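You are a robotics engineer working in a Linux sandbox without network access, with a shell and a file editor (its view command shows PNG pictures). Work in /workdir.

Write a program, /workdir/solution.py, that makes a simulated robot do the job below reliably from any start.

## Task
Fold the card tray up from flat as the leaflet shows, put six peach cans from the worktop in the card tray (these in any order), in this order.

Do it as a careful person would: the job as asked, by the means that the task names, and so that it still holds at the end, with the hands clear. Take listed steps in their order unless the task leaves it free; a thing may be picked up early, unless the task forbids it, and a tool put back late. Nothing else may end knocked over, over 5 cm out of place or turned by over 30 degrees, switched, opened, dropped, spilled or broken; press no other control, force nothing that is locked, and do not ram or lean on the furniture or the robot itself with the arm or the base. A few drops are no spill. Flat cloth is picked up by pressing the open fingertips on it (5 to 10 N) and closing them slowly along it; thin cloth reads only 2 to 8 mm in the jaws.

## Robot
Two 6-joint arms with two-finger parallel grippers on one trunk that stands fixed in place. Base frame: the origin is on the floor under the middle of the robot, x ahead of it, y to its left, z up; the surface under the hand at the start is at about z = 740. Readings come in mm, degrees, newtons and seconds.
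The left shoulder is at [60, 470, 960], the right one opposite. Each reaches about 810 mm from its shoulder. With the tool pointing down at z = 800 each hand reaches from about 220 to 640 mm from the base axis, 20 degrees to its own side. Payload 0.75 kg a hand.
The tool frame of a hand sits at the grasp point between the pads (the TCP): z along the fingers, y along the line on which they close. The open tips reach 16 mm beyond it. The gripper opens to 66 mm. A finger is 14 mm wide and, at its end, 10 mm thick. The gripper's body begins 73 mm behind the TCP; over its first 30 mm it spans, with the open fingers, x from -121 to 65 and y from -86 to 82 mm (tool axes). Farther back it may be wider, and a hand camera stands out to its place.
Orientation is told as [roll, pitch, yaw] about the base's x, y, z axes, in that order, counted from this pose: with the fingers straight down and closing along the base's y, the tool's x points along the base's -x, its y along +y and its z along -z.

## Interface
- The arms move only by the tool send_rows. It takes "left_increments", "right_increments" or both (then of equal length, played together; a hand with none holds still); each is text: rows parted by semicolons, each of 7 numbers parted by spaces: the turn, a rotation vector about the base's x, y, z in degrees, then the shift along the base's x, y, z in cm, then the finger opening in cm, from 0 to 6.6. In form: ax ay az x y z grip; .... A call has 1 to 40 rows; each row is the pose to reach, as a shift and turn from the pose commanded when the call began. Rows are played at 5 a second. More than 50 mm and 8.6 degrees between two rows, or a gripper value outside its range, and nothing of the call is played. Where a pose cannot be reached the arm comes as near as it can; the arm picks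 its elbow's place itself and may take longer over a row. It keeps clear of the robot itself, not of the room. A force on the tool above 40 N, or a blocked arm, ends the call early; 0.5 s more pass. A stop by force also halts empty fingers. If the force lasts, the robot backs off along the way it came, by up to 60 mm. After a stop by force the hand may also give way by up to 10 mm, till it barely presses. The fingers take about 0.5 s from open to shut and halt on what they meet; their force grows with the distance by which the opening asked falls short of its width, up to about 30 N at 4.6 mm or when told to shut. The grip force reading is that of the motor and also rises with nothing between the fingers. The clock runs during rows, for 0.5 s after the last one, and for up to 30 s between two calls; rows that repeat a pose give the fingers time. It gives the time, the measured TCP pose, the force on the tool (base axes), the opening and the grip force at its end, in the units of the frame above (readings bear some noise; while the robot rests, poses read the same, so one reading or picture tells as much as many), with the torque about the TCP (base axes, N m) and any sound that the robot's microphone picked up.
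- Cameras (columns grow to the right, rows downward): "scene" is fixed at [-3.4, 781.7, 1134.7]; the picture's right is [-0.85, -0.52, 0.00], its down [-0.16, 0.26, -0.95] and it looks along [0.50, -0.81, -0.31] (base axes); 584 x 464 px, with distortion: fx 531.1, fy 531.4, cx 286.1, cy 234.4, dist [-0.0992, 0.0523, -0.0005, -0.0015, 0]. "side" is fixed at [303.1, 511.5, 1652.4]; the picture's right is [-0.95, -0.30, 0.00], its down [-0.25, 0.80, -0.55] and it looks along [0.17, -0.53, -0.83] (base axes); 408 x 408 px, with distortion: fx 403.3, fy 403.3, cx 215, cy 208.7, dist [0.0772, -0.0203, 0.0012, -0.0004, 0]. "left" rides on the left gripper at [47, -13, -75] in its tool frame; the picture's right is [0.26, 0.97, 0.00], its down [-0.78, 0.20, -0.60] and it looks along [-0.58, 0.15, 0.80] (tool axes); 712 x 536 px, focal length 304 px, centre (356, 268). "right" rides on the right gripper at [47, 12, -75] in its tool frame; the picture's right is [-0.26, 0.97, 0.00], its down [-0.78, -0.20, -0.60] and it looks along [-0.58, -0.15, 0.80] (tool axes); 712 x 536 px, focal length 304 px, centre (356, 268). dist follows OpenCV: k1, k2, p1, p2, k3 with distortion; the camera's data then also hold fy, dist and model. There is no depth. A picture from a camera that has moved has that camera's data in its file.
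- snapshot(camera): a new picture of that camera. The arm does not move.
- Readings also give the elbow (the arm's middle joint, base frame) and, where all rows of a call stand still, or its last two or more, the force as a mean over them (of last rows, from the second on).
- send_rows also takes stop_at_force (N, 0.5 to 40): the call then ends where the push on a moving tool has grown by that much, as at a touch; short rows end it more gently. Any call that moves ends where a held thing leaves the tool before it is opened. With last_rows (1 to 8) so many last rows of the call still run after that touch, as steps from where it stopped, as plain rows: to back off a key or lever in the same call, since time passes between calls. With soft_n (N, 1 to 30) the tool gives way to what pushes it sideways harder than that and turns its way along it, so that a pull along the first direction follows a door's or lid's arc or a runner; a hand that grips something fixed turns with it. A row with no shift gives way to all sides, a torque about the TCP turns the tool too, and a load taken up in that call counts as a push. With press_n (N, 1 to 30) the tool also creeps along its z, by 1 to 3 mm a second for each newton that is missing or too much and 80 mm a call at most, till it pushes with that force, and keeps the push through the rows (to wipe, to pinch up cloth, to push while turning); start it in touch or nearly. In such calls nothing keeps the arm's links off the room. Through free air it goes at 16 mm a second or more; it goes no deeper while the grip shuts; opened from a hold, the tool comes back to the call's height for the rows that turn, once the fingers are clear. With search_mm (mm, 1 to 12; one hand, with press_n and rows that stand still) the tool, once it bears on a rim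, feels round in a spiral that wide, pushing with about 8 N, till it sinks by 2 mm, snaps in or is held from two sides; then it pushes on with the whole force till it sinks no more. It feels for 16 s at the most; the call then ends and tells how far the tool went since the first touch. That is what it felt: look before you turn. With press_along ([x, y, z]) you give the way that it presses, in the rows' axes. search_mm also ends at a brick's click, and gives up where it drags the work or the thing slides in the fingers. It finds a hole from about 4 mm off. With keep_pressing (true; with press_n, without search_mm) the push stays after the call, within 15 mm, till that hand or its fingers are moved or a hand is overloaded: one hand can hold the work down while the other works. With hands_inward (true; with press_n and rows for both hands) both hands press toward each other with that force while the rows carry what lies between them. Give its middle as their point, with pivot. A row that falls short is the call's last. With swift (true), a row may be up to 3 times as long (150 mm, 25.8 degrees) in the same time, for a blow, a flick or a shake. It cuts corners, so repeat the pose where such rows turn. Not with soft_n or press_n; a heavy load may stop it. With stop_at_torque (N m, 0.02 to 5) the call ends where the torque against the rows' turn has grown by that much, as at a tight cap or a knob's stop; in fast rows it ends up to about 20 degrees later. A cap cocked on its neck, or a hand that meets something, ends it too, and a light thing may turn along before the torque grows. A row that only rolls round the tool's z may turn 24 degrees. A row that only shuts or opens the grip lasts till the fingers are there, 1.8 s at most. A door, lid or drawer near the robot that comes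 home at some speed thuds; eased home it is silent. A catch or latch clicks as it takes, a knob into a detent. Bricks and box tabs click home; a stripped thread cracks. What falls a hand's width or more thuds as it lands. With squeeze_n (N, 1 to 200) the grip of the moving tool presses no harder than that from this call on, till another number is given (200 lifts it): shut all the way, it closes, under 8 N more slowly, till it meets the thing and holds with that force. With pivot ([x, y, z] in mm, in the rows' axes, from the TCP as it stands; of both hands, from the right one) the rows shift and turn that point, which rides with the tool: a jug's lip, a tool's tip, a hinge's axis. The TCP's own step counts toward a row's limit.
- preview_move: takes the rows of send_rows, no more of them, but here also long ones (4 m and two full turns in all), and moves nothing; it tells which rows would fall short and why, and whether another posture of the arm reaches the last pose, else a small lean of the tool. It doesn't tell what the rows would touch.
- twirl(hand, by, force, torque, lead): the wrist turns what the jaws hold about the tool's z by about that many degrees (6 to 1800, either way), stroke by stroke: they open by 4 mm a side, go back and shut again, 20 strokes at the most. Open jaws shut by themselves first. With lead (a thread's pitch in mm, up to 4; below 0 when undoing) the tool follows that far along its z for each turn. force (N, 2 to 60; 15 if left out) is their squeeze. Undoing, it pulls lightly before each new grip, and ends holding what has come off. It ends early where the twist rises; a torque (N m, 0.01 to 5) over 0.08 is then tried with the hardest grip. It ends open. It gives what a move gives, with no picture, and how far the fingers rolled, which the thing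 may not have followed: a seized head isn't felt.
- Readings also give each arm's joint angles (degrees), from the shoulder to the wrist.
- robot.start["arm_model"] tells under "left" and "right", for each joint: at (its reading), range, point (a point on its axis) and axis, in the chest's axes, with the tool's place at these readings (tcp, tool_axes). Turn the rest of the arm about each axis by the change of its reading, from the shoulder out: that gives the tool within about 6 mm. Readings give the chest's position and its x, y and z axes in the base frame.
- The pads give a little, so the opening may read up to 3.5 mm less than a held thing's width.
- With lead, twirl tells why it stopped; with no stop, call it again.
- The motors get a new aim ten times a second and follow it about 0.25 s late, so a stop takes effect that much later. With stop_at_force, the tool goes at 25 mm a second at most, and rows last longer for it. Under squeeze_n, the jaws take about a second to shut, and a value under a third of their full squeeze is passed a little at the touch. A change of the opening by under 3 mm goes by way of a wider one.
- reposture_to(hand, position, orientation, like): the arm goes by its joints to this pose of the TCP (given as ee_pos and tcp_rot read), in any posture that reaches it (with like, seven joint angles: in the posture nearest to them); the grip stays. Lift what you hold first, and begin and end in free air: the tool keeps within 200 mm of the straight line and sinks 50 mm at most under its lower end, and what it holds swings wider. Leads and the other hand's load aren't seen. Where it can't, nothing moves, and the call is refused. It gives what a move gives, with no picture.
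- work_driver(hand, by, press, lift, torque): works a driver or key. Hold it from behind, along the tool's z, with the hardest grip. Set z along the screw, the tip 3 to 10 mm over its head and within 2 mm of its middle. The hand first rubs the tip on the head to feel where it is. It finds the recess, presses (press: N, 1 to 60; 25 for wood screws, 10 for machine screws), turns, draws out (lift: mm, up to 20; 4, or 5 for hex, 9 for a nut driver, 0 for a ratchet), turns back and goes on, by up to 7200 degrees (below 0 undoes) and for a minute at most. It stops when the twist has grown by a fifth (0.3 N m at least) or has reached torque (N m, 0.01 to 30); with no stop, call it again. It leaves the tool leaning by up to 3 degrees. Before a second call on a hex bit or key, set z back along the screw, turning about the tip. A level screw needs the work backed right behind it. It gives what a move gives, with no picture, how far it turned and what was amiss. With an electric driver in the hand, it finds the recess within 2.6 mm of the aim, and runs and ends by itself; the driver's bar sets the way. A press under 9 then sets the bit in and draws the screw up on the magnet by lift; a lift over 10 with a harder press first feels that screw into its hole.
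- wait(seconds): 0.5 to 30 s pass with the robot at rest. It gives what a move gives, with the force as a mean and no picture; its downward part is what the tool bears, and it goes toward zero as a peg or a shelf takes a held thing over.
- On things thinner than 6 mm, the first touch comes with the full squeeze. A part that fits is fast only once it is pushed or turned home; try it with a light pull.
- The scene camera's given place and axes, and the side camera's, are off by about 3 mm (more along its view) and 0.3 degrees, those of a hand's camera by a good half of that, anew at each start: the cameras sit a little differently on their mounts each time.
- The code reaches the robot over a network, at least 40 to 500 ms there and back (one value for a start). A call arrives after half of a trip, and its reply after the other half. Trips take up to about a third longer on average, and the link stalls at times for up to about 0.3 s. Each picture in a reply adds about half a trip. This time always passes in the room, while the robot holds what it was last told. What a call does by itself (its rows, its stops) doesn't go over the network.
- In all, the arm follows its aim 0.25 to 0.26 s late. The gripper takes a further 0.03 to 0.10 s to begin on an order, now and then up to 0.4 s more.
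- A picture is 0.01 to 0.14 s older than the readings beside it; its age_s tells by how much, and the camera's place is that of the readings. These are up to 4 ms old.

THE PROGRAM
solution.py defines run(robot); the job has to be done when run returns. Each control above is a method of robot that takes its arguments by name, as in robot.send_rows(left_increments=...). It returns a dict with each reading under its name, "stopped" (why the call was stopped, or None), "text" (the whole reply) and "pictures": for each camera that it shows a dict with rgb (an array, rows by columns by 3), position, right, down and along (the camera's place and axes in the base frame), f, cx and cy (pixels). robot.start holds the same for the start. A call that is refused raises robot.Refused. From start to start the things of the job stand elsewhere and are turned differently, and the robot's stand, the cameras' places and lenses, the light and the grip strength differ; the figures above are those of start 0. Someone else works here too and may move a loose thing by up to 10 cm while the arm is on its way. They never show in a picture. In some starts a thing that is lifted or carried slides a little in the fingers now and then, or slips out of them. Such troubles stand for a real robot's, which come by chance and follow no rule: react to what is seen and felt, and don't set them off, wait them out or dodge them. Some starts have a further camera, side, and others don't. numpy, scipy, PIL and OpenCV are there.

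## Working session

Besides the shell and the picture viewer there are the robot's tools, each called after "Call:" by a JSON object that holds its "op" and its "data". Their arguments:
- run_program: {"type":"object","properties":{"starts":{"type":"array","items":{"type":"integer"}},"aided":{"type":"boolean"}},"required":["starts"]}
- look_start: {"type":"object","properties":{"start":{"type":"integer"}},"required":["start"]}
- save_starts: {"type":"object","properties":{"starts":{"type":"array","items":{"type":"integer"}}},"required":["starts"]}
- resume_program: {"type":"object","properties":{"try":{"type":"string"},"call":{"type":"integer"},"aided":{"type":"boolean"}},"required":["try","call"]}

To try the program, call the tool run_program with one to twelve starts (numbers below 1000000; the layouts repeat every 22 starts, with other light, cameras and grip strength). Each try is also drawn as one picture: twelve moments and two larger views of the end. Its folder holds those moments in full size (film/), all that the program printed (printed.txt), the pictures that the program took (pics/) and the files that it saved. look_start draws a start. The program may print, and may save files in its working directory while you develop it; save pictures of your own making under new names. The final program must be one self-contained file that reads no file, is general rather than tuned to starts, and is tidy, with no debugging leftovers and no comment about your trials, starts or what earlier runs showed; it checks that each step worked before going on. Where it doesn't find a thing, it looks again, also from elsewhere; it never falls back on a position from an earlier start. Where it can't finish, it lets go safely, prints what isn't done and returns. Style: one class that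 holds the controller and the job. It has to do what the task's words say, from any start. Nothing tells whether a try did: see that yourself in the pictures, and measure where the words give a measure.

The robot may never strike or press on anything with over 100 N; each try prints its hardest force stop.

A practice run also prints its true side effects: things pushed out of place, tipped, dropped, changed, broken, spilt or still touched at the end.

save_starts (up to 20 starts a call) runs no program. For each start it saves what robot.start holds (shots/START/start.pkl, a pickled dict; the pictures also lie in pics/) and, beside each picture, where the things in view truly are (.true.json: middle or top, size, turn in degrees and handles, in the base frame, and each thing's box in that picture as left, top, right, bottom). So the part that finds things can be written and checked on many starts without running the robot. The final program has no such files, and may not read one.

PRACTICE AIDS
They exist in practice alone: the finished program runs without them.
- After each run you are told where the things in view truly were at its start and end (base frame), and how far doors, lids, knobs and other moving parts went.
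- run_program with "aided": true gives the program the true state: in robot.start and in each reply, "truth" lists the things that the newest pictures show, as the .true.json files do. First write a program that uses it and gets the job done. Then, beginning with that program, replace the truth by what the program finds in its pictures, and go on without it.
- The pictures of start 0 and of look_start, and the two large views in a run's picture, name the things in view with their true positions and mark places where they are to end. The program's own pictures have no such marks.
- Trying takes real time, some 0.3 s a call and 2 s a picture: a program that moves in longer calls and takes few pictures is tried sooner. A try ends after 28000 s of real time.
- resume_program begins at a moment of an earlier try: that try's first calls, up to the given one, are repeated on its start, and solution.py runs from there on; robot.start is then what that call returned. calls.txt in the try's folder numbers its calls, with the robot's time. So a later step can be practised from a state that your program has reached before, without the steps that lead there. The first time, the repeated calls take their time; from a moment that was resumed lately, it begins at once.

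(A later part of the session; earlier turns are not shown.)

```bash
cd /workdir; cat src/a_head.py src/b_move.py
```

```text
"""Fold a card tray up from its flat blank and put six cans in it.

The arms are soft and their readings are off, so one estimate is kept of the errors of arms and cameras, the place of
the tray and the angle of each crease; every picture of the card's edges refines it. The job is a loop: look, choose
the step that the state of the tray calls for, do it. A step that has not worked is thereby due again.

Units are millimetres, degrees and newtons. In the tray's frame x runs across it, away from the robot, and y along it,
to the left. k (1 or -1) names a long wall by the sign of its x, s an end or a hand by the sign of its y.
"""

from collections import Counter, namedtuple
from contextlib import suppress
from itertools import pairwise, product

import cv2
import numpy as np
from scipy.ndimage import map_coordinates
from scipy.spatial.transform import Rotation

SIDE = {"left": 1, "right": -1}
HAND = {1: "left", -1: "right"}
MOST_TRIES = 14  # of any one kind of step

# Arm: waist, shoulder, elbow, forearm roll, wrist pitch, wrist roll.
Q_LOW = np.array([-175.0, -104, 2, -175, -105, -175])
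Q_HIGH = np.array([175.0, 70, 178, 175, 126, 175])
FRICTION = np.array([0.17, 1.2, 0.45, 0.1, 0.25, 0.1])  # degrees by which a joint trails
SAG = np.array([0, 1.285, 0.59, 4.5, 2.5, 0])  # degrees per metre of weighted lever
STIFFNESS = np.array([2.7, 4.2, 4.0, 1.2, 2.2, 0.5])  # N m per degree
TOOL_DOWN = np.diag([-1.0, 1, -1])
WRIST_TO_TOOL = np.array([[0, 0, 1.0], [0, 1, 0], [-1, 0, 0]])
TIP = np.array([0, 0, 15.0])  # middle of the shut fingertips, tool frame
TIP_HALF_WIDTH, TIP_THICKNESS = 5.3, 7.0
FINGER_OUTLINE = np.array([[13.18, 14.31, -10.3], [9.25, -0.31, 14.56], [-0.67, -0.6, 13.9], [-12.81, 2.77, -19.74]])

# The blank as it lies flat, with the origin under its middle.
CARD = 3.0
WALL_X, WALL_EDGE = 76.5, 129.5
EAR_Y, END_Y, TOP_Y, INNER_Y, INNER_EDGE = 110.0, 113.3, 166.6, 173.3, 224.4
END_PARTS = ("outer", "top", "inner")
END_SHAPES = [(0, 0), (15, 0), (35, 15), (55, 55), (90, 50), (90, 90)]  # angles of the top and the inner crease

# The cans, and their places in the tray.
CAN_RADIUS, CAN_HEIGHT, CARRY_HEIGHT = 26.5, 90.0, 115.0
CAN_WEIGHT = np.array([0, 0, 2.0])
SLOTS = [(x, y) for y in (0, 66, -66) for x in (37, -37)]

# Kinds of pixel, their hues (red against green, green against blue), and what each says for card or can.
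GREY, WOOD, ORANGE, PINK, RED, WHITE = range(6)
HUES = np.float32([(0, 0), (0.08, 0.13), (0.24, 0.14), (0.19, -0.01), (0.35, 0.01)])
CARD_EVIDENCE = np.float32([0, -1, 0, 0.3, 1, -0.7])
CAN_EVIDENCE = np.float32([0, -1, 1, 0, 0, 0])
CELL = 3.0
GRID = np.dstack(np.meshgrid(np.arange(120, 900, CELL), np.arange(-600, 600, CELL), indexing="ij"))

# Indices into the vector of unknowns.
ARM = {"left": 0, "right": 17}  # joint offsets 6, stand 5, camera mount 6
SCENE, SHAKE, TRAY, FOLDS = 34, 40, 46, 52  # scene camera 6, error of one picture 6, tray 6, creases
PLACE = TRAY + np.array([0, 1, 5])  # x, y and yaw of the tray

Row = namedtuple("Row", "p axes grip push")  # TCP, tool axes, opening, force to exert
NO_PUSH = np.zeros(3)


class Interrupted(Exception):
    """A step was broken off; it may be tried again."""


class Unfinished(Exception):
    """The job cannot be finished."""


# ---------------------------------------------------------------------- geometry

def turn(axis, degrees):
    c, s = np.cos(np.radians(degrees)), np.sin(np.radians(degrees))
    return np.array({"x": [[1, 0, 0], [0, c, -s], [0, s, c]],
                     "y": [[c, 0, s], [0, 1, 0], [-s, 0, c]],
                     "z": [[c, -s, 0], [s, c, 0], [0, 0, 1]]}[axis])


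def to_vector(matrix):
    return np.degrees(Rotation.from_matrix(matrix).as_rotvec())


def to_matrix(vector):
    return Rotation.from_rotvec(np.radians(vector)).as_matrix()


def from_angles(angles):
    return turn("z", angles[2]) @ turn("y", angles[1]) @ turn("x", angles[0]) @ TOOL_DOWN


def unit(v):
    return v / np.linalg.norm(v, axis=-1, keepdims=True)


def wrap(degrees):
    return (degrees + 180) % 360 - 180


def square_grid(reach, cell):
    steps = np.arange(-int(reach / cell), int(reach / cell) + 1) * cell
    return np.dstack(np.meshgrid(steps, steps, indexing="ij"))


def raised(row, height):
    """The same row that much higher, and with no force."""
    return row._replace(p=row.p + [0, 0, height], push=NO_PUSH)


def between(a, b, t):
    """The row that lies the fraction t of the way from a to b; it has b's opening."""
    axes = to_matrix(to_vector(b.axes @ a.axes.T) * t) @ a.axes
    return Row(a.p + (b.p - a.p) * t, axes, b.grip, a.push + (b.push - a.push) * t)


def rows_needed(a, b, step, swing):
    sizes = (np.linalg.norm(b.p - a.p) / step, np.linalg.norm(to_vector(b.axes @ a.axes.T)) / swing,
             np.linalg.norm(b.push - a.push) / 8, 0.5)
    return int(np.ceil(max(sizes) - 1e-6))


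def line(start, stops, step=20.0, swing=5.0):
    """Rows along straight lines from a start through stops."""
    rows = []
    for a, b in pairwise([start, *stops]):
        count = rows_needed(a, b, step, swing)
        rows += [between(a, b, (i + 1) / count) for i in range(count)]
    return rows


def padded(rows, count):
    return rows + rows[-1:] * (count - len(rows))


# ---------------------------------------------------------------------- the arms

def shoulder(hand):
    return np.array([60.0, 470 * SIDE[hand], 960])


def bearing(hand, point):
    return np.degrees(np.arctan2(*(point - shoulder(hand))[1::-1]))


def links(hand, q):
    """Axes of the upper arm, the forearm, the rolled forearm and the wrist."""
    s = SIDE[hand]
    upper = turn("z", -s * q[0]) @ turn("y", q[1])
    fore = upper @ turn("y", q[2] - 90)
    rolled = fore @ turn("x", -s * q[3])
    return upper, fore, rolled, rolled @ turn("y", q[4]) @ turn("x", -s * q[5])


def forward(hand, q):
    """The tool's place and axes at these joint angles."""
    upper, fore, _, wrist = links(hand, q)
    p = shoulder(hand) + upper @ [60, 0, 300] + 300 * fore[:, 0] + 199.7 * wrist[:, 0]
    return p, wrist @ WRIST_TO_TOOL


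def inverse(hand, p, axes, near=None):
    """Joint angles for a tool pose, or None if it lies beyond reach."""
    s, upper, crook = SIDE[hand], np.hypot(60, 300), np.degrees(np.arctan2(60, 300))
    w = p - 199.7 * axes[:, 2] - shoulder(hand)
    cos = (w @ w - upper ** 2 - 300 ** 2) / (2 * upper * 300)
    if abs(cos) > 1:
        return None
    bend = np.arccos(cos)
    lean = np.arctan2(np.hypot(w[0], w[1]), w[2]) - np.arctan2(300 * np.sin(bend), upper + 300 * cos)
    q = [-s * np.degrees(np.arctan2(w[1], w[0])), np.degrees(lean) - crook, np.degrees(bend) + crook]
    m = (turn("z", -s * q[0]) @ turn("y", q[1] + q[2] - 90)).T @ axes @ WRIST_TO_TOOL.T
    a, b, c = np.degrees([np.arctan2(m[1, 0], -m[2, 0]), np.arccos(np.clip(m[0, 0], -1, 1)),
                          np.arctan2(m[0, 1], m[0, 2])])
    both = [np.array(q + [-s * a, b, -s * c]), np.array(q + [wrap(180 - s * a), -b, wrap(180 - s * c)])]
    return both[0] if near is None else min(both, key=lambda one: np.abs(one - near).sum())


def joint_room(q):
    """Degrees left to the nearest joint limit or to a stretched elbow."""
    return -99 if q is None else min((q - Q_LOW).min(), (Q_HIGH - q).min(), q[2] - 22)


def sag(hand, q):
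    """Degrees by which the joints yield to the arm's weight."""
    upper, fore, rolled, wrist = links(hand, q)
    elbow, arm, tool = upper @ [60, 0, 300], 300 * fore[:, 0], 100 * wrist[:, 0]
    levers = np.array([0 * arm, 3 * elbow + 2 * arm + tool, 2 * arm + tool, tool, tool, 0 * arm])
    about = np.array([upper[:, 1]] * 3 + [-SIDE[hand] * fore[:, 0]] + [rolled[:, 1]] * 2)
    return SAG * (np.cross(levers, [0, 0, -1e-3]) * about).sum(1)


def give(hand, q, push):
    """Degrees by which the joints yield when the fingertips push with this force."""
    p, axes = forward(hand, q)
    moved = [forward(hand, q + d) for d in np.eye(6) * 0.01]
    return np.array([(b + a @ TIP - p - axes @ TIP) @ push for b, a in moved]) / np.radians(10) / STIFFNESS


def hand_balls(row):
    """Middles and radii of balls that cover a gripper in this pose."""
    fingers = [(0, s * (row.grip / 2 + 3.5 + 0.29 * d), 15 - d, 5 + 0.2 * d)
               for s in (1, -1) for d in (4, 15, 28, 43, 60, 78)]
    rail = [(0, y, -90, 23) for y in (-63, -32, 0, 32, 63)]
    body = [(42, 0, -85, 32), (-96, 0, -110, 32), (-55, 0, -112, 26), (0, 0, -130, 42), (0, 0, -185, 42)]
    balls = np.array(fingers + rail + body)
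    return row.p + balls[:, :3] @ row.axes.T, balls[:, 3]


def gap_between(one, other):
    """How near two grippers come to each other."""
    (a, size_a), (b, size_b) = hand_balls(one), hand_balls(other)
    return (np.linalg.norm(a[:, None] - b, axis=2) - size_a[:, None] - size_b).min()


def gap_to_cans(row, feet):
    """How near a gripper comes to cans that stand at these points."""
    middles, sizes = hand_balls(row)
    d = middles[:, None] - np.reshape(feet, (-1, 3))
    out, up = np.hypot(d[..., 0], d[..., 1]) - CAN_RADIUS, d[..., 2] - CAN_HEIGHT
    gaps = np.hypot(np.maximum(out, 0), np.maximum(up, 0)) + np.minimum(np.maximum(out, up), 0)
    return (gaps - sizes[:, None]).min(initial=999)


# ---------------------------------------------------------------------- the card

def make_panels():
    """name: (parent, point on the crease, crease axis, outline, numbers of the cut edges), all as lying flat."""
    def mirrored(half, flip):
        return np.array(half + [np.multiply(p, flip) for p in half[::-1]], float)

    base = mirrored([(WALL_X, -END_Y), (WALL_X, END_Y)], [-1, 1])
    wall = mirrored([(WALL_X, EAR_Y), (WALL_EDGE, EAR_Y)], [1, -1])
    ear = np.array([(127.5, EAR_Y), (124.3, 157.7), (111.7, 182.5), (83.5, 182.5), (79.5, 178.5), (79.5, EAR_Y)])
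    outer = mirrored([(78, END_Y), (78, TOP_Y)], [-1, 1])
    top = mirrored([(74, TOP_Y), (74, INNER_Y)], [-1, 1])
    inner = mirrored([(74, INNER_Y), (70.9, INNER_EDGE), (55.5, INNER_EDGE), (53.5, 227.3), (27.5, 227.3),
                      (25.5, INNER_EDGE)], [-1, 1])
    panels = {("base",): (None, None, None, base, [])}
    for k in (1, -1):
        panels["wall", k] = (("base",), [k * WALL_X, 0], [0, -k, 0], wall * [k, 1], [1])
    for s in (1, -1):
        for k in (1, -1):
            panels["ear", k, s] = (("wall", k), [0, s * EAR_Y], [s, 0, 0], ear * [k, s], [0, 1, 2, 4])
        panels["outer", s] = (("base",), [0, s * END_Y], [s, 0, 0], outer * [1, s], [0, 2])
        panels["top", s] = (("outer", s), [0, s * TOP_Y], [s, 0, 0], top * [1, s], [])
        panels["inner", s] = (("top", s), [0, s * INNER_Y], [s, 0, 0], inner * [1, s], [0, 1, 5, 9, 10])
    return panels


def make_edge_points(panels):
    """Points along cut edges and creases: panel number, place, outward direction, face, and whether on a crease."""
    found = []
    for number, (name, (_, _, _, outline, cuts)) in enumerate(panels.items()):
        creases = [1, 3] if name[0] in ("base", "top") else []
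        for i, face in product(cuts + creases, (1, -1)):
            a, b = outline[i], outline[(i + 1) % len(outline)]
            length, way = np.linalg.norm(b - a), unit(b - a)
            out = np.array([way[1], -way[0]])
            out *= np.sign(out @ (a - outline.mean(0)))
            found += [(number, *(a + way * t), 0, *out, 0, face, i in creases)
                      for t in np.linspace(3, length - 3, int(length / 4))]
    found = np.array(found)
    return found[:, 0].astype(int), found[:, 1:4], found[:, 4:7], found[:, 7], found[:, 8] > 0


PANELS = make_panels()
FOLD = {name: FOLDS + i for i, name in enumerate(list(PANELS)[1:])}
FIRST_CORNERS = np.cumsum([len(panel[3]) for panel in PANELS.values()])[:-1]
EDGE_PANEL, EDGE_POINT, EDGE_OUT, EDGE_FACE, ON_CREASE = make_edge_points(PANELS)


def place_panels(x):
    """For each panel the axes and the origin that carry its flat middle plane into the room."""
    axes = to_matrix([x[TRAY + 3], x[TRAY + 4], 0]) @ turn("z", x[TRAY + 5])
    placed = {("base",): (axes, x[TRAY:TRAY + 3] + axes[:, 2] * CARD / 2)}
    for name, index in FOLD.items():
        parent, point, axis = PANELS[name][:3]
        (axes, origin), point = placed[parent], np.array([*point, 0.0])
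        fold = turn("x", axis[0] * x[index]) if axis[0] else turn("y", axis[1] * x[index])
        placed[name] = (axes @ fold, origin + axes @ (point - fold @ point))
    return placed


def place_edges(placed):
    """The edge points in the room, and the axes of the panel that each lies on."""
    axes, origins = (np.array(part)[EDGE_PANEL] for part in zip(*placed.values()))
    return np.einsum("nij,nj->ni", axes, EDGE_POINT) + origins, axes


def on_flap(s, outer, top, inner, length):
    """A point on the outside of an end's inner wall, that far from its crease; the way along it and into it."""
    def way(angle):
        return np.array([0, s * np.cos(np.radians(angle)), np.sin(np.radians(angle))])

    along, into = way(outer + top + inner), way(outer + top + inner + 90)
    crease = [0, s * END_Y, CARD / 2] + (TOP_Y - END_Y) * way(outer) + (INNER_Y - TOP_Y) * way(outer + top)
    return crease + length * along - CARD / 2 * into, along, into


def stance(hand, lean=0.0, tilt=0.0, twist=0.0):
    """Tool axes in the tray's frame.

    The jaws close along the tray, or with a twist of 90 across it; the wrist leans to its own end and tilts to x.
    """
    return turn("y", tilt) @ turn("x", -SIDE[hand] * lean) @ turn("z", -SIDE[hand] * twist) @ TOOL_DOWN


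def round_can(foot, heading, lean, grip=66.0, axis=(0, 0, 1)):
    """The row that has the pads round the upper part of a can; axis runs from its foot to its lid."""
    axes = turn("z", heading) @ turn("y", -lean) @ TOOL_DOWN
    return Row(foot + 62 * np.array(axis) - 9 * axes[:, 2], axes, grip, NO_PUSH)


# ---------------------------------------------------------------------- pictures

def given_camera(pic):
    return np.asarray(pic["position"], float), np.column_stack([pic["right"], pic["down"], pic["along"]])


def project(pic, camera, points):
    d = (points - camera[0]) @ camera[1]
    depth = np.maximum(d[..., 2], 1)
    u, v = d[..., 0] / depth, d[..., 1] / depth
    if "dist" in pic:
        k1, k2, p1, p2, k3 = pic["dist"]
        r = np.minimum(u * u + v * v, 1)
        grow = 1 + r * (k1 + r * (k2 + r * k3))
        u, v = u * grow + 2 * p1 * u * v + p2 * (r + 2 * u * u), v * grow + p1 * (r + 2 * v * v) + 2 * p2 * u * v
    return np.stack([pic["f"] * u + pic["cx"] - 0.5, pic.get("fy", pic["f"]) * v + pic["cy"] - 0.5], -1)


def pixel_slopes(pic, camera, points, normal):
    """How far each point's pixel goes along its normal for a millimetre along x, y and z."""
    pixels = project(pic, camera, points)
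    return 100 * np.column_stack([((project(pic, camera, points + d) - pixels) * normal).sum(1)
                                  for d in np.eye(3) * 0.01])


def sample(image, pixels, outside=np.nan):
    return map_coordinates(image, [pixels[..., 1], pixels[..., 0]], order=1, cval=outside)


def mean_over(image, weights):
    """The weighted mean round each cell of an image."""
    return cv2.filter2D(image, -1, np.float32(weights / weights.sum()))


def find_edges(pic, pixels, normal, reach):
    """How far along each normal the red of the card ends, and whether it does."""
    far = np.ceil(reach.max())
    t = np.arange(-far - 4, far + 4.01, 0.5)
    spots = pixels[:, None] + normal[:, None] * t[:, None]
    red, light = sample(pic["red"], spots), sample(pic["light"], spots, 0)
    drop, off = red[:, 6:-10] - red[:, 10:-6], np.abs(t[8:-8]) / reach[:, None]
    clean = (red[:, 2:-14] > 0.28) & (np.minimum(red[:, 16:], red[:, 12:-4]) < 0.24) & (light[:, 16:] > 45)
    drop = np.where(clean & np.isfinite(drop) & (off <= 1), drop, 0)
    best = np.clip((np.minimum(drop, 0.3) * (1 - 0.5 * off)).argmax(1), 1, drop.shape[1] - 2)
    a, b, c = (drop[np.arange(len(drop)), best + i] for i in (-1, 0, 1))
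    return t[8:-8][best] + 0.5 * np.clip((a - c) / (2 * (a - 2 * b + c) - 1e-9), -1, 1), b > 0.05


class TrayJob:
    """Moves the arms, keeps the estimate, folds the tray and fills it."""

    def __init__(self, robot):
        self.robot = robot
        self.reading = robot.start
        self.commanded = {h: self.read_pose(h) for h in SIDE}  # as the robot was told
        self.aim = {h: Row(*self.read_pose(h), 66.0, NO_PUSH) for h in SIDE}  # as the hand is meant to be
        self.driven = {h: self.read_joints(h) for h in SIDE}
        self.heading = {h: np.zeros(6) for h in SIDE}  # which way each joint last went

        self.mount = {}
        for hand in SIDE:
            (place, lens), (p, axes) = given_camera(robot.start["pictures"][hand]), self.read_pose(hand)
            self.mount[hand] = (axes.T @ (place - p), axes.T @ lens)
        arm = [1.5] * 6 + [2.5] * 3 + [0.3] * 2 + [1.7] * 3 + [0.2] * 3
        scene, shake, tray = [4.0] * 3 + [0.35] * 3, [1] * 6, [10, 10, 1, 0.05, 0.05, 3]
        self.cov = np.diag(np.square(arm + arm + scene + shake + tray + [0.1] * len(FOLD)))
        self.x = np.zeros(len(self.cov))
        self.x[TRAY + 2] = 740

        self.table_edge, self.bare_spots = None, []
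        self.cans, self.fallen = [], None
        self.taken = None  # the row in which the last can was gripped
        self.cracked, self.locked = set(), set()  # ends
        self.clicks = self.drags = 0
        self.tries = Counter()

    # ------------------------------------------------------------------ moving

    def read_pose(self, hand):
        return np.array(self.reading[hand + "_ee_pos"], float), from_angles(self.reading[hand + "_tcp_rot"])

    def read_joints(self, hand, pose=None):
        rough = np.delete(np.array(self.reading[hand + "_joint angles"], float), 2)
        q = inverse(hand, *(pose or self.read_pose(hand)), near=rough)
        return rough if q is None else q

    def opening(self, hand):
        return self.reading[hand + "_grip_width"]

    def true_tool(self, hand, q, x=None):
        """Where the tool really is when the joints read q."""
        error = (self.x if x is None else x)[ARM[hand]:]
        p, axes = forward(hand, q + error[:6])
        tilt = to_matrix([*error[9:11], 0])
        return shoulder(hand) + error[6:9] + tilt @ (p - shoulder(hand)), tilt @ axes

    def joints_for(self, hand, row, near=None):
        """The joint readings at which the tool really has this row's pose."""
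        error = self.x[ARM[hand]:]
        tilt = to_matrix([*error[9:11], 0])
        q = inverse(hand, shoulder(hand) + tilt.T @ (row.p - shoulder(hand) - error[6:9]), tilt.T @ row.axes, near)
        return None if q is None else q - error[:6]

    def reach(self, hand, row, near=None):
        q = self.joints_for(hand, row, near)
        if joint_room(q) < 0:
            raise Interrupted(f"the {hand} arm cannot reach {np.round(row.p)}")
        return q

    def comfort(self, hand, row):
        """Degrees that the arm keeps in this pose from its limits and from a straight wrist."""
        q = self.joints_for(hand, row)
        return -99 if q is None else min(joint_room(q), q[4] - 10)

    def tool(self, hand):
        return self.true_tool(hand, self.read_joints(hand))

    def call(self, control, **arguments):
        """Use one of the robot's controls; keep its readings and count the clicks heard."""
        try:
            reply = getattr(self.robot, control)(**arguments)
        except self.robot.Refused as refusal:
            raise Interrupted(f"{control} was refused: {refusal}") from refusal
        if "left_ee_pos" in reply:
            self.reading = reply
        self.clicks += sum(text.count("click") for text in reply["text"].splitlines() if text.startswith("heard"))
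        return reply

    def take_up(self, hand, position, angles):
        """Send an arm to an absolute pose; from then on its commanded pose is known."""
        pose = (np.array(position, float), from_angles(angles))
        q = inverse(hand, *pose)
        if joint_room(q) < 0:
            raise Interrupted(f"the {hand} arm cannot reach {np.round(position)}")
        self.call("reposture_to", hand=hand, position=list(pose[0]), orientation=list(angles),
                  like=list(np.insert(q, 2, 0)))
        self.commanded[hand] = pose
        self.rest_aim(hand)

    def rest_aim(self, hand):
        self.aim[hand] = Row(*self.tool(hand), self.aim[hand].grip, NO_PUSH)
        self.driven[hand] = self.read_joints(hand)

    def swing(self, hand, start, goal):
        """Rows that take an arm from one pose to another evenly in its joints."""
        ends = self.reach(hand, start, self.read_joints(hand)), self.reach(hand, goal)
        poses = [self.true_tool(hand, q) for q in np.linspace(*ends, 9)]
        size = max(max(np.linalg.norm(a[0] - b[0]) / 28, np.linalg.norm(to_vector(a[1] @ b[1].T)) / 7)
                   for a, b in pairwise(poses))
        return [Row(*self.true_tool(hand, q), goal.grip, NO_PUSH) for q in np.linspace(*ends, int(8 * size) + 2)[1:]]

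    def commands_for(self, hand, rows):
        """Poses to command so that the soft, sticking joints follow the rows and exert their forces."""
        commands = []
        for row in rows:
            q = self.reach(hand, row, self.driven[hand])
            if row.push.any():
                q = q + give(hand, q, row.push)
            self.heading[hand] = np.clip(self.heading[hand] + (q - self.driven[hand]) / 0.08, -1, 1)
            if row.push[2] < -10:
                self.heading[hand][1] = 1
            self.driven[hand] = q
            commands.append(Row(*forward(hand, q + FRICTION * self.heading[hand] - sag(hand, q)), row.grip, NO_PUSH))
        return commands

    def least_gap(self, paths):
        """How near the hands would come to each other."""
        both = [paths.get(h) or [self.aim[h]] for h in SIDE]
        return min(map(gap_between, *(padded(rows, max(map(len, both))) for rows in both)))

    def send(self, commands, **options):
        """Make one call of send_rows."""
        texts = {}
        for hand, rows in commands.items():
            p, axes = self.commanded[hand]
            numbers = [[*to_vector(row.axes @ axes.T), *(row.p - p) / 10, row.grip / 10] for row in rows]
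            texts[hand + "_increments"] = ";".join(" ".join(f"{v:.3f}" for v in row) for row in numbers)
        reply = self.call("send_rows", **texts, **options)
        for hand, rows in commands.items():
            self.commanded[hand] = rows[-1][:2]
        if reply["stopped"] or "out of reach" in reply["text"]:
            for hand in SIDE:
                q = self.read_joints(hand)
                self.commanded[hand] = forward(hand, q - sag(hand, q))
            raise Interrupted(reply["stopped"] or "a pose was out of reach")

    def play(self, paths, **options):
        """Play rows of one hand or of both together."""
        if self.least_gap(paths) < min(0, self.least_gap({}) - 1):
            raise Interrupted("the hands would meet")
        count = max(map(len, paths.values()))
        coarse = {h: self.commands_for(h, padded(rows, count)) for h, rows in paths.items()}
        fine = {h: [Row(*self.commanded[h], 0, NO_PUSH)] for h in paths}
        for i in range(count):
            n = max(rows_needed(fine[h][-1], coarse[h][i], 48, 8.3) for h in paths)
            for hand, rows in fine.items():
                rows += [between(rows[-1], coarse[hand][i], (j + 1) / n) for j in range(n)]
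        self.aim.update({h: rows[-1] for h, rows in paths.items()})
        for first in range(1, max(map(len, fine.values())), 40):
            self.send({h: rows[first:first + 40] for h, rows in fine.items()}, **options)

    def follow(self, paths, step=8.0, swing=3.0, hold=0, **options):
        """Take hands along straight lines through their stops, and hold the last one for some rows."""
        paths = {h: line(self.aim[h], stops, step, swing) for h, stops in paths.items()}
        self.play({h: padded(rows, len(rows) + hold) for h, rows in paths.items()}, **options)

    def at_least(self, row, height):
        """The row with no force, raised if need be to that height over the table."""
        return raised(row, max(self.x[TRAY + 2] + height - row.p[2], 0))

    def go(self, goals, clear=85.0):
        """Take hands straight up, over at a clear height and down to their goals; wide of each other if need be."""
        for wide in (0, 50, 120):
            legs = {}
            for hand in SIDE if wide else goals:
                goal = goals.get(hand, self.aim[hand])
                up, over = self.at_least(self.aim[hand], clear), self.at_least(goal, clear)
                out, back = (row._replace(p=row.p + [0, SIDE[hand] * wide, 0.5 * wide]) for row in (up, over))
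                legs[hand] = (line(self.aim[hand], [up, out] if wide else [up]), self.swing(hand, out, back),
                              line(back, [over, goal] if wide else [goal]))
            counts = [max(map(len, leg)) for leg in zip(*legs.values())]
            paths = {h: sum(map(padded, parts, counts), []) for h, parts in legs.items()}
            if self.least_gap(paths) > 8:
                break
        self.play(paths)

    def recover(self):
        """After a broken-off step: let go of the card, lift the hands, and take up their commanded poses anew."""
        for hand in SIDE:
            self.rest_aim(hand)
        for hand in sorted(SIDE, key=lambda h: -self.aim[h].p[2]):
            row = self.aim[hand]._replace(grip=0 if self.has_can(hand) else np.clip(self.opening(hand), 30, 66))
            try:
                self.follow({hand: [row] * 3 + [self.at_least(row, 140)]}, 15, squeeze_n=200)
            except Interrupted:
                self.rest_aim(hand)
        for hand in SIDE:
            with suppress(Interrupted):
                self.take_up(hand, self.read_pose(hand)[0] + [0, 0, 20], self.reading[hand + "_tcp_rot"])
```

```bash
cd /workdir; cat src/c_see.py
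```

```text
    # ------------------------------------------------------------------ the estimate

    def angle(self, *name):
        return self.x[FOLD[name]]

    def end_angles(self, s):
        return [self.angle(part, s) for part in END_PARTS]

    def tray_axes(self):
        return turn("z", self.x[TRAY + 5])

    def on_tray(self, x, y, z):
        """A point given in the tray's frame, in the room."""
        return self.x[TRAY:TRAY + 3] + self.tray_axes() @ [x, y, z]

    def in_tray(self, points):
        offsets = (points[..., :2] - self.x[TRAY:TRAY + 2]) @ self.tray_axes()[:2, :2]
        return np.all(np.abs(offsets) < [WALL_X - 15, EAR_Y - 20], axis=-1)

    def loosen(self, indices, spread):
        self.cov[indices, indices] += np.square(spread)

    def believe(self, indices, values, spread):
        self.x[indices], self.cov[indices], self.cov[:, indices] = values, 0, 0
        self.loosen(indices, spread)

    def expect(self, folds=(), shift=3.0, spin=1.5):
        """After handling, the tray may have moved a little; folds gives creases their likely angle and its spread."""
        self.loosen(PLACE, [shift, shift, spin])
        for name, (angle, spread) in dict(folds).items():
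            self.believe([FOLD[name]], angle, spread)

    def expect_end(self, s, angles, spreads):
        self.expect({(part, s): pair for part, pair in zip(END_PARTS, zip(angles, spreads))})

    # ------------------------------------------------------------------ seeing

    def prepare(self, name, pic):
        """Add to a picture what the fits need: brightness, colour free of the camera's cast, and each pixel's kind."""
        rgb = cv2.GaussianBlur(pic["rgb"].astype(np.float32), (0, 0), 0.7)
        light, hue = rgb.max(-1), (rgb[..., :2] - rgb[..., 1:]) / (rgb[..., :2] + rgb[..., 1:] + 20)
        hue -= np.median(hue[np.abs(hue).sum(-1) < 0.12], axis=0)
        kind = np.linalg.norm(hue[:, :, None] - HUES, axis=3).argmin(2).astype(np.uint8)
        kind[(kind == GREY) & (light > 1.05 * np.median(np.append(light[kind == WOOD], 100)))] = WHITE
        pic = dict(pic, name=name, light=light, red=hue[..., 0], colour=np.clip(hue.sum(-1) / 0.16, 0, 1), kind=kind)
        if name in SIDE:
            place, lens = given_camera(pic)
            axes = lens @ self.mount[name][1].T
            pic["joints"] = self.read_joints(name, (place - axes @ self.mount[name][0], axes))
        return pic

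    def picture(self, name):
        return self.prepare(name, self.call("snapshot", camera=name)["pictures"][name])

    def camera_on_tool(self, hand, x):
        error = x[ARM[hand] + 11:]
        return self.mount[hand][0] + error[:3], to_matrix(error[3:6]) @ self.mount[hand][1]

    def camera(self, pic, x=None):
        """The true place and axes of the camera that took a picture."""
        x, name = self.x if x is None else x, pic["name"]
        if name in SIDE:
            p, axes = self.true_tool(name, pic["joints"], x)
            offset, lens = self.camera_on_tool(name, x)
            place, lens = p + axes @ offset, axes @ lens
        else:
            place, lens = given_camera(pic)
            place, lens = place + x[SCENE:SCENE + 3], to_matrix(x[SCENE + 3:SCENE + 6]) @ lens
        return place + x[SHAKE:SHAKE + 3], to_matrix(x[SHAKE + 3:SHAKE + 6]) @ lens

    def fit_fingers(self, pic):
        """Find how a hand's camera sits on its mount from the outline of the open fingers."""
        hand, points, ways = pic["name"], [], []
        for s in (1, -1):
            for a, b in pairwise(FINGER_OUTLINE * [1, s, 1] + [0, s * 33, 0]):
                points += [a + (b - a) * t for t in np.linspace(0.15, 0.85, 10)]
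                ways += [s * unit(b - a)] * 10
        points, ways, x = np.array(points), np.array(ways), self.x.copy()
        free = ARM[hand] + 11 + np.arange(3)
        for reach in (16, 12, 8, 5, 3):
            camera = self.camera_on_tool(hand, x)
            pixels = project(pic, camera, points)
            normal = unit(project(pic, camera, points + ways) - pixels)[:, ::-1] * [-1, 1]
            t = np.arange(-reach - 1, reach + 1.01, 0.25)
            light = sample(pic["light"], pixels[:, None] + normal[:, None] * t[:, None], 0)
            rise = (light[:, 8:] - light[:, :-8]) * (light[:, :-8] < 70)
            miss, good = t[4:-4][rise.argmax(1)], rise.max(1) > 10
            slopes, step = -pixel_slopes(pic, camera, points, normal), np.zeros(3)
            for _ in range(8):
                weight = good / (1 + ((miss - slopes @ step) / max(0.5, reach / 4)) ** 2)
                step = np.linalg.solve(slopes.T @ (slopes * weight[:, None]) + np.eye(3) * 0.3,
                                       slopes.T @ (weight * miss) - 0.3 * x[free])
            x[free] += step
        if weight.mean() > 0.4:
            gain = self.cov[:, free] @ np.linalg.inv(self.cov[np.ix_(free, free)] + np.eye(3) * 0.35 ** 2)
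            self.x += gain @ (x[free] - self.x[free])
            self.cov -= gain @ self.cov[free]

    @staticmethod
    def card_edges(pic, x, camera):
        """The model's edges as a camera sees them: points in the room, pixels, outward normals, and which show."""
        placed = place_panels(x)
        points, axes = place_edges(placed)
        out = np.einsum("nij,nj->ni", axes, EDGE_OUT)
        way, rays = np.cross(axes[:, :, 2], out), unit(points - camera[0])
        face, rim = axes[:, :, 2] * EDGE_FACE[:, None], unit(np.cross(way, rays)) * EDGE_FACE[:, None]
        facing, onto_cut = (rays * face).sum(1) < -0.12, (rays * out).sum(1) < -0.7
        points = points + np.where(ON_CREASE[:, None], rim, face) * CARD / 2
        out = np.where(ON_CREASE[:, None], rim, np.where(facing[:, None], out, -face))
        pixels = project(pic, camera, points)
        along = project(pic, camera, points + way) - pixels
        normal = along[:, ::-1] * [-1, 1] / (np.linalg.norm(along, axis=1)[:, None] + 1e-9)
        normal *= np.sign(((project(pic, camera, points + out) - pixels) * normal).sum(1))[:, None]
        seen = (ON_CREASE | facing | onto_cut & (EDGE_FACE > 0)) & (rays @ camera[1][:, 2] > 0.3)
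        for (number, name), beyond in product(enumerate(PANELS), (0.5, 5)):
            (axes, origin), outline = placed[name], PANELS[name][3]
            start, ray = (camera[0] - origin) @ axes, (points + beyond * ON_CREASE[:, None] * out - camera[0]) @ axes
            t = -start[2] / (ray[:, 2] + 1e-9)
            hit = start[:2] + ray[:, :2] * t[:, None]
            inside = ((hit > outline.min(0) - 0.5) & (hit < outline.max(0) + 0.5)).all(1) & (t > 0)
            seen &= ~(inside & (ON_CREASE | ((1 - t) * np.abs(ray[:, 2]) > 1) & (EDGE_PANEL != number)))
        return points, pixels, normal, seen

    def edge_slopes(self, pic, x, camera, points, normal):
        """How each unknown shifts each edge point along its normal, in pixels."""
        pull = pixel_slopes(pic, camera, points, normal)
        spin = np.radians(np.cross(points - camera[0], pull))
        slopes = np.zeros((len(points), len(x)))
        first, count = (ARM[pic["name"]], 17) if pic["name"] in SIDE else (SCENE, 6)
        for i in [*range(first, first + count), *range(SHAKE, SHAKE + 6)]:
            moved = self.camera(pic, x + 0.01 * (np.arange(len(x)) == i))
            slopes[:, i] = -100 * (pull @ (moved[0] - camera[0]) + spin @ to_vector(moved[1] @ camera[1].T))
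        slopes[:, TRAY:TRAY + 3] = pull
        slopes[:, TRAY + 3:TRAY + 6] = np.radians(np.cross(points - x[TRAY:TRAY + 3], pull))
        placed = place_panels(x)
        for number, name in enumerate(PANELS):
            own = EDGE_PANEL == number
            while name in FOLD:
                (parent, point, axis), (axes, origin) = PANELS[name][:3], placed[name]
                levers = points[own] - origin - axes @ [*point, 0]
                slopes[own, FOLD[name]] = np.radians(np.cross(levers, pull[own])) @ (axes @ axis)
                name = parent
        return slopes

    def fit_card(self, pic):
        """Update all unknowns from the card's edges in a picture; returns how many edge points were found."""
        self.believe(np.arange(SHAKE, SHAKE + 6), 0, [0.4] * 3 + [0.1] * 3 if pic["name"] in SIDE else 0.01)
        x, prior = self.x.copy(), np.linalg.inv(self.cov)
        height, width = pic["red"].shape
        for scale in (1, 0.7, 0.45, 0.25, 0.12, 0.05, 0, 0):
            camera = self.camera(pic, x)
            points, pixels, normal, seen = self.card_edges(pic, x, camera)
            seen &= ((pixels > 4) & (pixels < [width - 5, height - 5])).all(1)
            if seen.sum() < 8:
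                return 0
            slopes = self.edge_slopes(pic, x, camera, points, normal)[seen]
            doubt = np.sqrt(np.einsum("ni,ij,nj->n", slopes, self.cov, slopes))
            reach = 3 + scale * np.minimum(2.5 * doubt, 70)
            miss, good = find_edges(pic, pixels[seen], normal[seen], reach)
            step, noise = np.zeros(len(x)), reach / 4
            for slack in (3, 1, 1, 1, 1):
                weight = good / (1 + ((miss - slopes @ step) / (slack * noise)) ** 2) ** 2 / (1.5 * noise) ** 2
                information = prior + slopes.T @ (slopes * weight[:, None])
                step = np.linalg.solve(information, slopes.T @ (weight * miss) + prior @ (self.x - x))
            x += step
        found = int((good & (np.abs(miss) < 1.5)).sum())
        if found < 8:
            return 0
        self.x, self.cov = x, np.linalg.inv(information)
        return found

    def from_above(self, pic, layer, height=0.0, grid=GRID):
        """One layer of a picture, redrawn as if all that it shows lay at that height over the table."""
        camera, points = self.camera(pic), np.dstack([grid, np.full(grid.shape[:2], self.x[TRAY + 2] + height)])
        pixels = project(pic, camera, points).astype(np.float32)
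        pixels[unit(points - camera[0]) @ camera[1][:, 2] < (0.5 if pic["name"] in SIDE else 0.75)] = -9
        return cv2.remap(np.float32(layer), pixels[..., 0], pixels[..., 1], cv2.INTER_LINEAR)

    @staticmethod
    def outline_score(views, x):
        """How much red, less how much else, the card would cover in these views."""
        corners = np.vstack([origin + PANELS[name][3] @ axes[:, :2].T
                             for name, (axes, origin) in place_panels(x).items()])
        score = 0
        for place, evidence in views:
            stretch = (place[2] - x[TRAY + 2]) / np.maximum(place[2] - corners[:, 2], 15)
            cells = (place[:2] + (corners[:, :2] - place[:2]) * stretch[:, None] - GRID[0, 0]) * 16 / CELL
            covered = np.zeros(evidence.shape, np.uint8)
            for polygon in np.split(np.int32(cells[:, ::-1]), FIRST_CORNERS):
                cv2.fillPoly(covered, [polygon], 1, shift=4)
            score += evidence[covered > 0].sum()
        return score * CELL ** 2 / 100 / len(views)

    def fit_outline(self, pics, anywhere, creases):
        """Match the card's outline with the red in the pictures; where it is not as believed, start afresh."""
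        views = [(self.camera(pic)[0], self.from_above(pic, CARD_EVIDENCE[pic["kind"]])) for pic in pics]
        folds = np.array(list(FOLD.values()))

        def merit(x):
            return self.outline_score(views, x) - 0.6 * np.sqrt(np.abs(x - self.x)[folds]).sum()

        def best(x, indices, values):
            tried = np.tile(x, (len(values) + 1, 1))
            tried[1:, indices] = np.reshape(values, (len(values), -1))
            return max(tried, key=merit)

        def settle(x, steps):
            for step in steps:
                x = best(x, PLACE, x[PLACE] + step * np.array([*product((-1, 0, 1), (-1, 0, 1), (-0.4, 0, 0.4))]))
            return x

        x = settle(self.x, (4, 2))
        if anywhere:
            x = best(x, PLACE, [*product(range(270, 660, 35), range(-210, 211, 35), range(-80, 81, 16))])
        for steps in ((24, 24, 16, 16, 8, 8, 4, 2), (4, 2, 1)):
            x = settle(x, steps)
            for name, i in FOLD.items() if creases else ():
                if name[0] == "wall":
                    x = best(x, [i], range(0, 111, 5))
                elif name[0] == "ear":
                    x = best(x, [i], range(-45, 91, 15))
                elif name[0] == "outer":
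                    x = best(x, [i, i + 1, i + 2], [(a, *b) for a in range(0, 91, 15) for b in END_SHAPES])
                    for j in (i, i + 1, i + 2):
                        x = best(x, [j], np.maximum(x[j] + np.array([-10, -5, 5, 10]), 0))
        x = settle(x, (2, 1))
        if self.outline_score(views, x) > self.outline_score(views, self.x) + 5:
            off = np.abs(x - self.x)
            if np.any(off[PLACE] > [7, 7, 3]):
                self.believe(PLACE, x[PLACE], [12, 12, 3])
            self.believe(folds[off[folds] > 9], x[folds[off[folds] > 9]], 7)

    def locate(self, *hands, anywhere=False):
        """Look at the card with the scene camera and these hands; returns the pictures if they show it."""
        pics = [self.picture(name) for name in ("scene", *hands)]
        self.fit_outline(pics, anywhere, creases=self.tries["crack_wall"] and not self.tries["pack_can"])
        return pics if sum(map(self.fit_card, pics[::-1])) > 30 else []

    def can_map(self, pics, grid=GRID):
        """For each cell, how well the pictures show a silver lid and how well an orange body under it."""
        r = np.linalg.norm(square_grid(33, grid[1, 0, 0] - grid[0, 0, 0]), axis=2)
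        outside, inside = (np.clip(1 - np.abs(r - radius) / 3.5, 0, 1) for radius in (27.5, 20.5))
        colour = sum(self.from_above(pic, pic["colour"] - 0.5, CAN_HEIGHT, grid) for pic in pics)
        orange = sum(self.from_above(pic, CAN_EVIDENCE[pic["kind"]], z, grid) for pic in pics for z in (25, 55))
        return mean_over(colour, outside) - mean_over(colour, inside), mean_over(orange, r < 20) / 2

    def find_cans(self, pics):
        """The feet of the upright cans in the pictures, the surest first. In the tray only the lids show."""
        lid, body = self.can_map(pics)
        score, found = np.where(self.in_tray(GRID), lid / 2, np.minimum(lid, 2 * body)), []
        while len(found) < len(SLOTS) and score.max() > 0.5:
            place = GRID[np.unravel_index(score.argmax(), score.shape)]
            found.append(np.append(place, self.x[TRAY + 2] + CARD * self.in_tray(place)))
            score[np.linalg.norm(GRID - place, axis=2) < 46] = 0
        return found

    def find_lid(self, hand, foot):
        """Look closely at a can that should stand under a hand; returns its foot."""
        offsets = square_grid(60, 1.0)
        lid, _ = self.can_map([self.picture(hand)], foot[:2] + offsets)
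        lid[np.linalg.norm(offsets, axis=2) > 22] = 0
        if lid.max() < 0.4:
            raise Interrupted("the can has moved")
        return foot + [*offsets[np.unravel_index(lid.argmax(), lid.shape)], 0]

    def find_fallen(self, pics, grid=GRID):
        """The middle of a can that lies on its side and the heading of its lid, or None.

        From above it is a pink patch with a dark red band near its foot.
        """
        wood, orange, pink, red = (sum(self.from_above(pic, pic["kind"] == kind, CAN_RADIUS, grid) for pic in pics)
                                   for kind in (WOOD, ORANGE, PINK, RED))
        offsets, found = square_grid(60, grid[1, 0, 0] - grid[0, 0, 0]), []
        for heading in range(0, 360, 5):
            along, across = np.moveaxis(offsets @ turn("z", heading)[:2, :2], 2, 0)
            within = lambda low, high, width: (along > low) & (along < high) & (np.abs(across) < width)
            label, band = within(-25, 41, 27), within(-35, -25, 27)
            score = mean_over(pink + orange / 2 - wood - red, label)
            score -= mean_over(pink + orange, within(-50, 50, 36) & ~within(-35, 41, 27))
            score += mean_over(red, band) - mean_over(red, within(-48, -38, 20))
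            found.append((score.max(), heading, np.unravel_index(score.argmax(), score.shape)))
        score, heading, cell = max(found)
        self.note(f'fallen {score:.2f} {heading} {grid[cell]}')
        return (np.append(grid[cell], self.x[TRAY + 2] + CAN_RADIUS), heading) if score > 0.4 else None

    def find_bare_spots(self, pics):
        """Points of the worktop with nothing on or near them."""
        wood = np.max([self.from_above(pic, pic["kind"] == WOOD) for pic in pics], 0)
        bare = mean_over(wood, np.linalg.norm(square_grid(50, CELL), axis=2) < 50) > 0.98
        return [np.append(point, self.x[TRAY + 2]) for point in GRID[::10, ::10][bare[::10, ::10]]]

    def find_table_edge(self, pics):
        wood = np.max([self.from_above(pic, pic["kind"] == WOOD) for pic in pics], 0)
        wood = wood[:, np.abs(GRID[0, :, 1]) < 400].mean(1)
        return GRID[(wood > 0.4 * wood.max()).argmax(), 0, 0]
```

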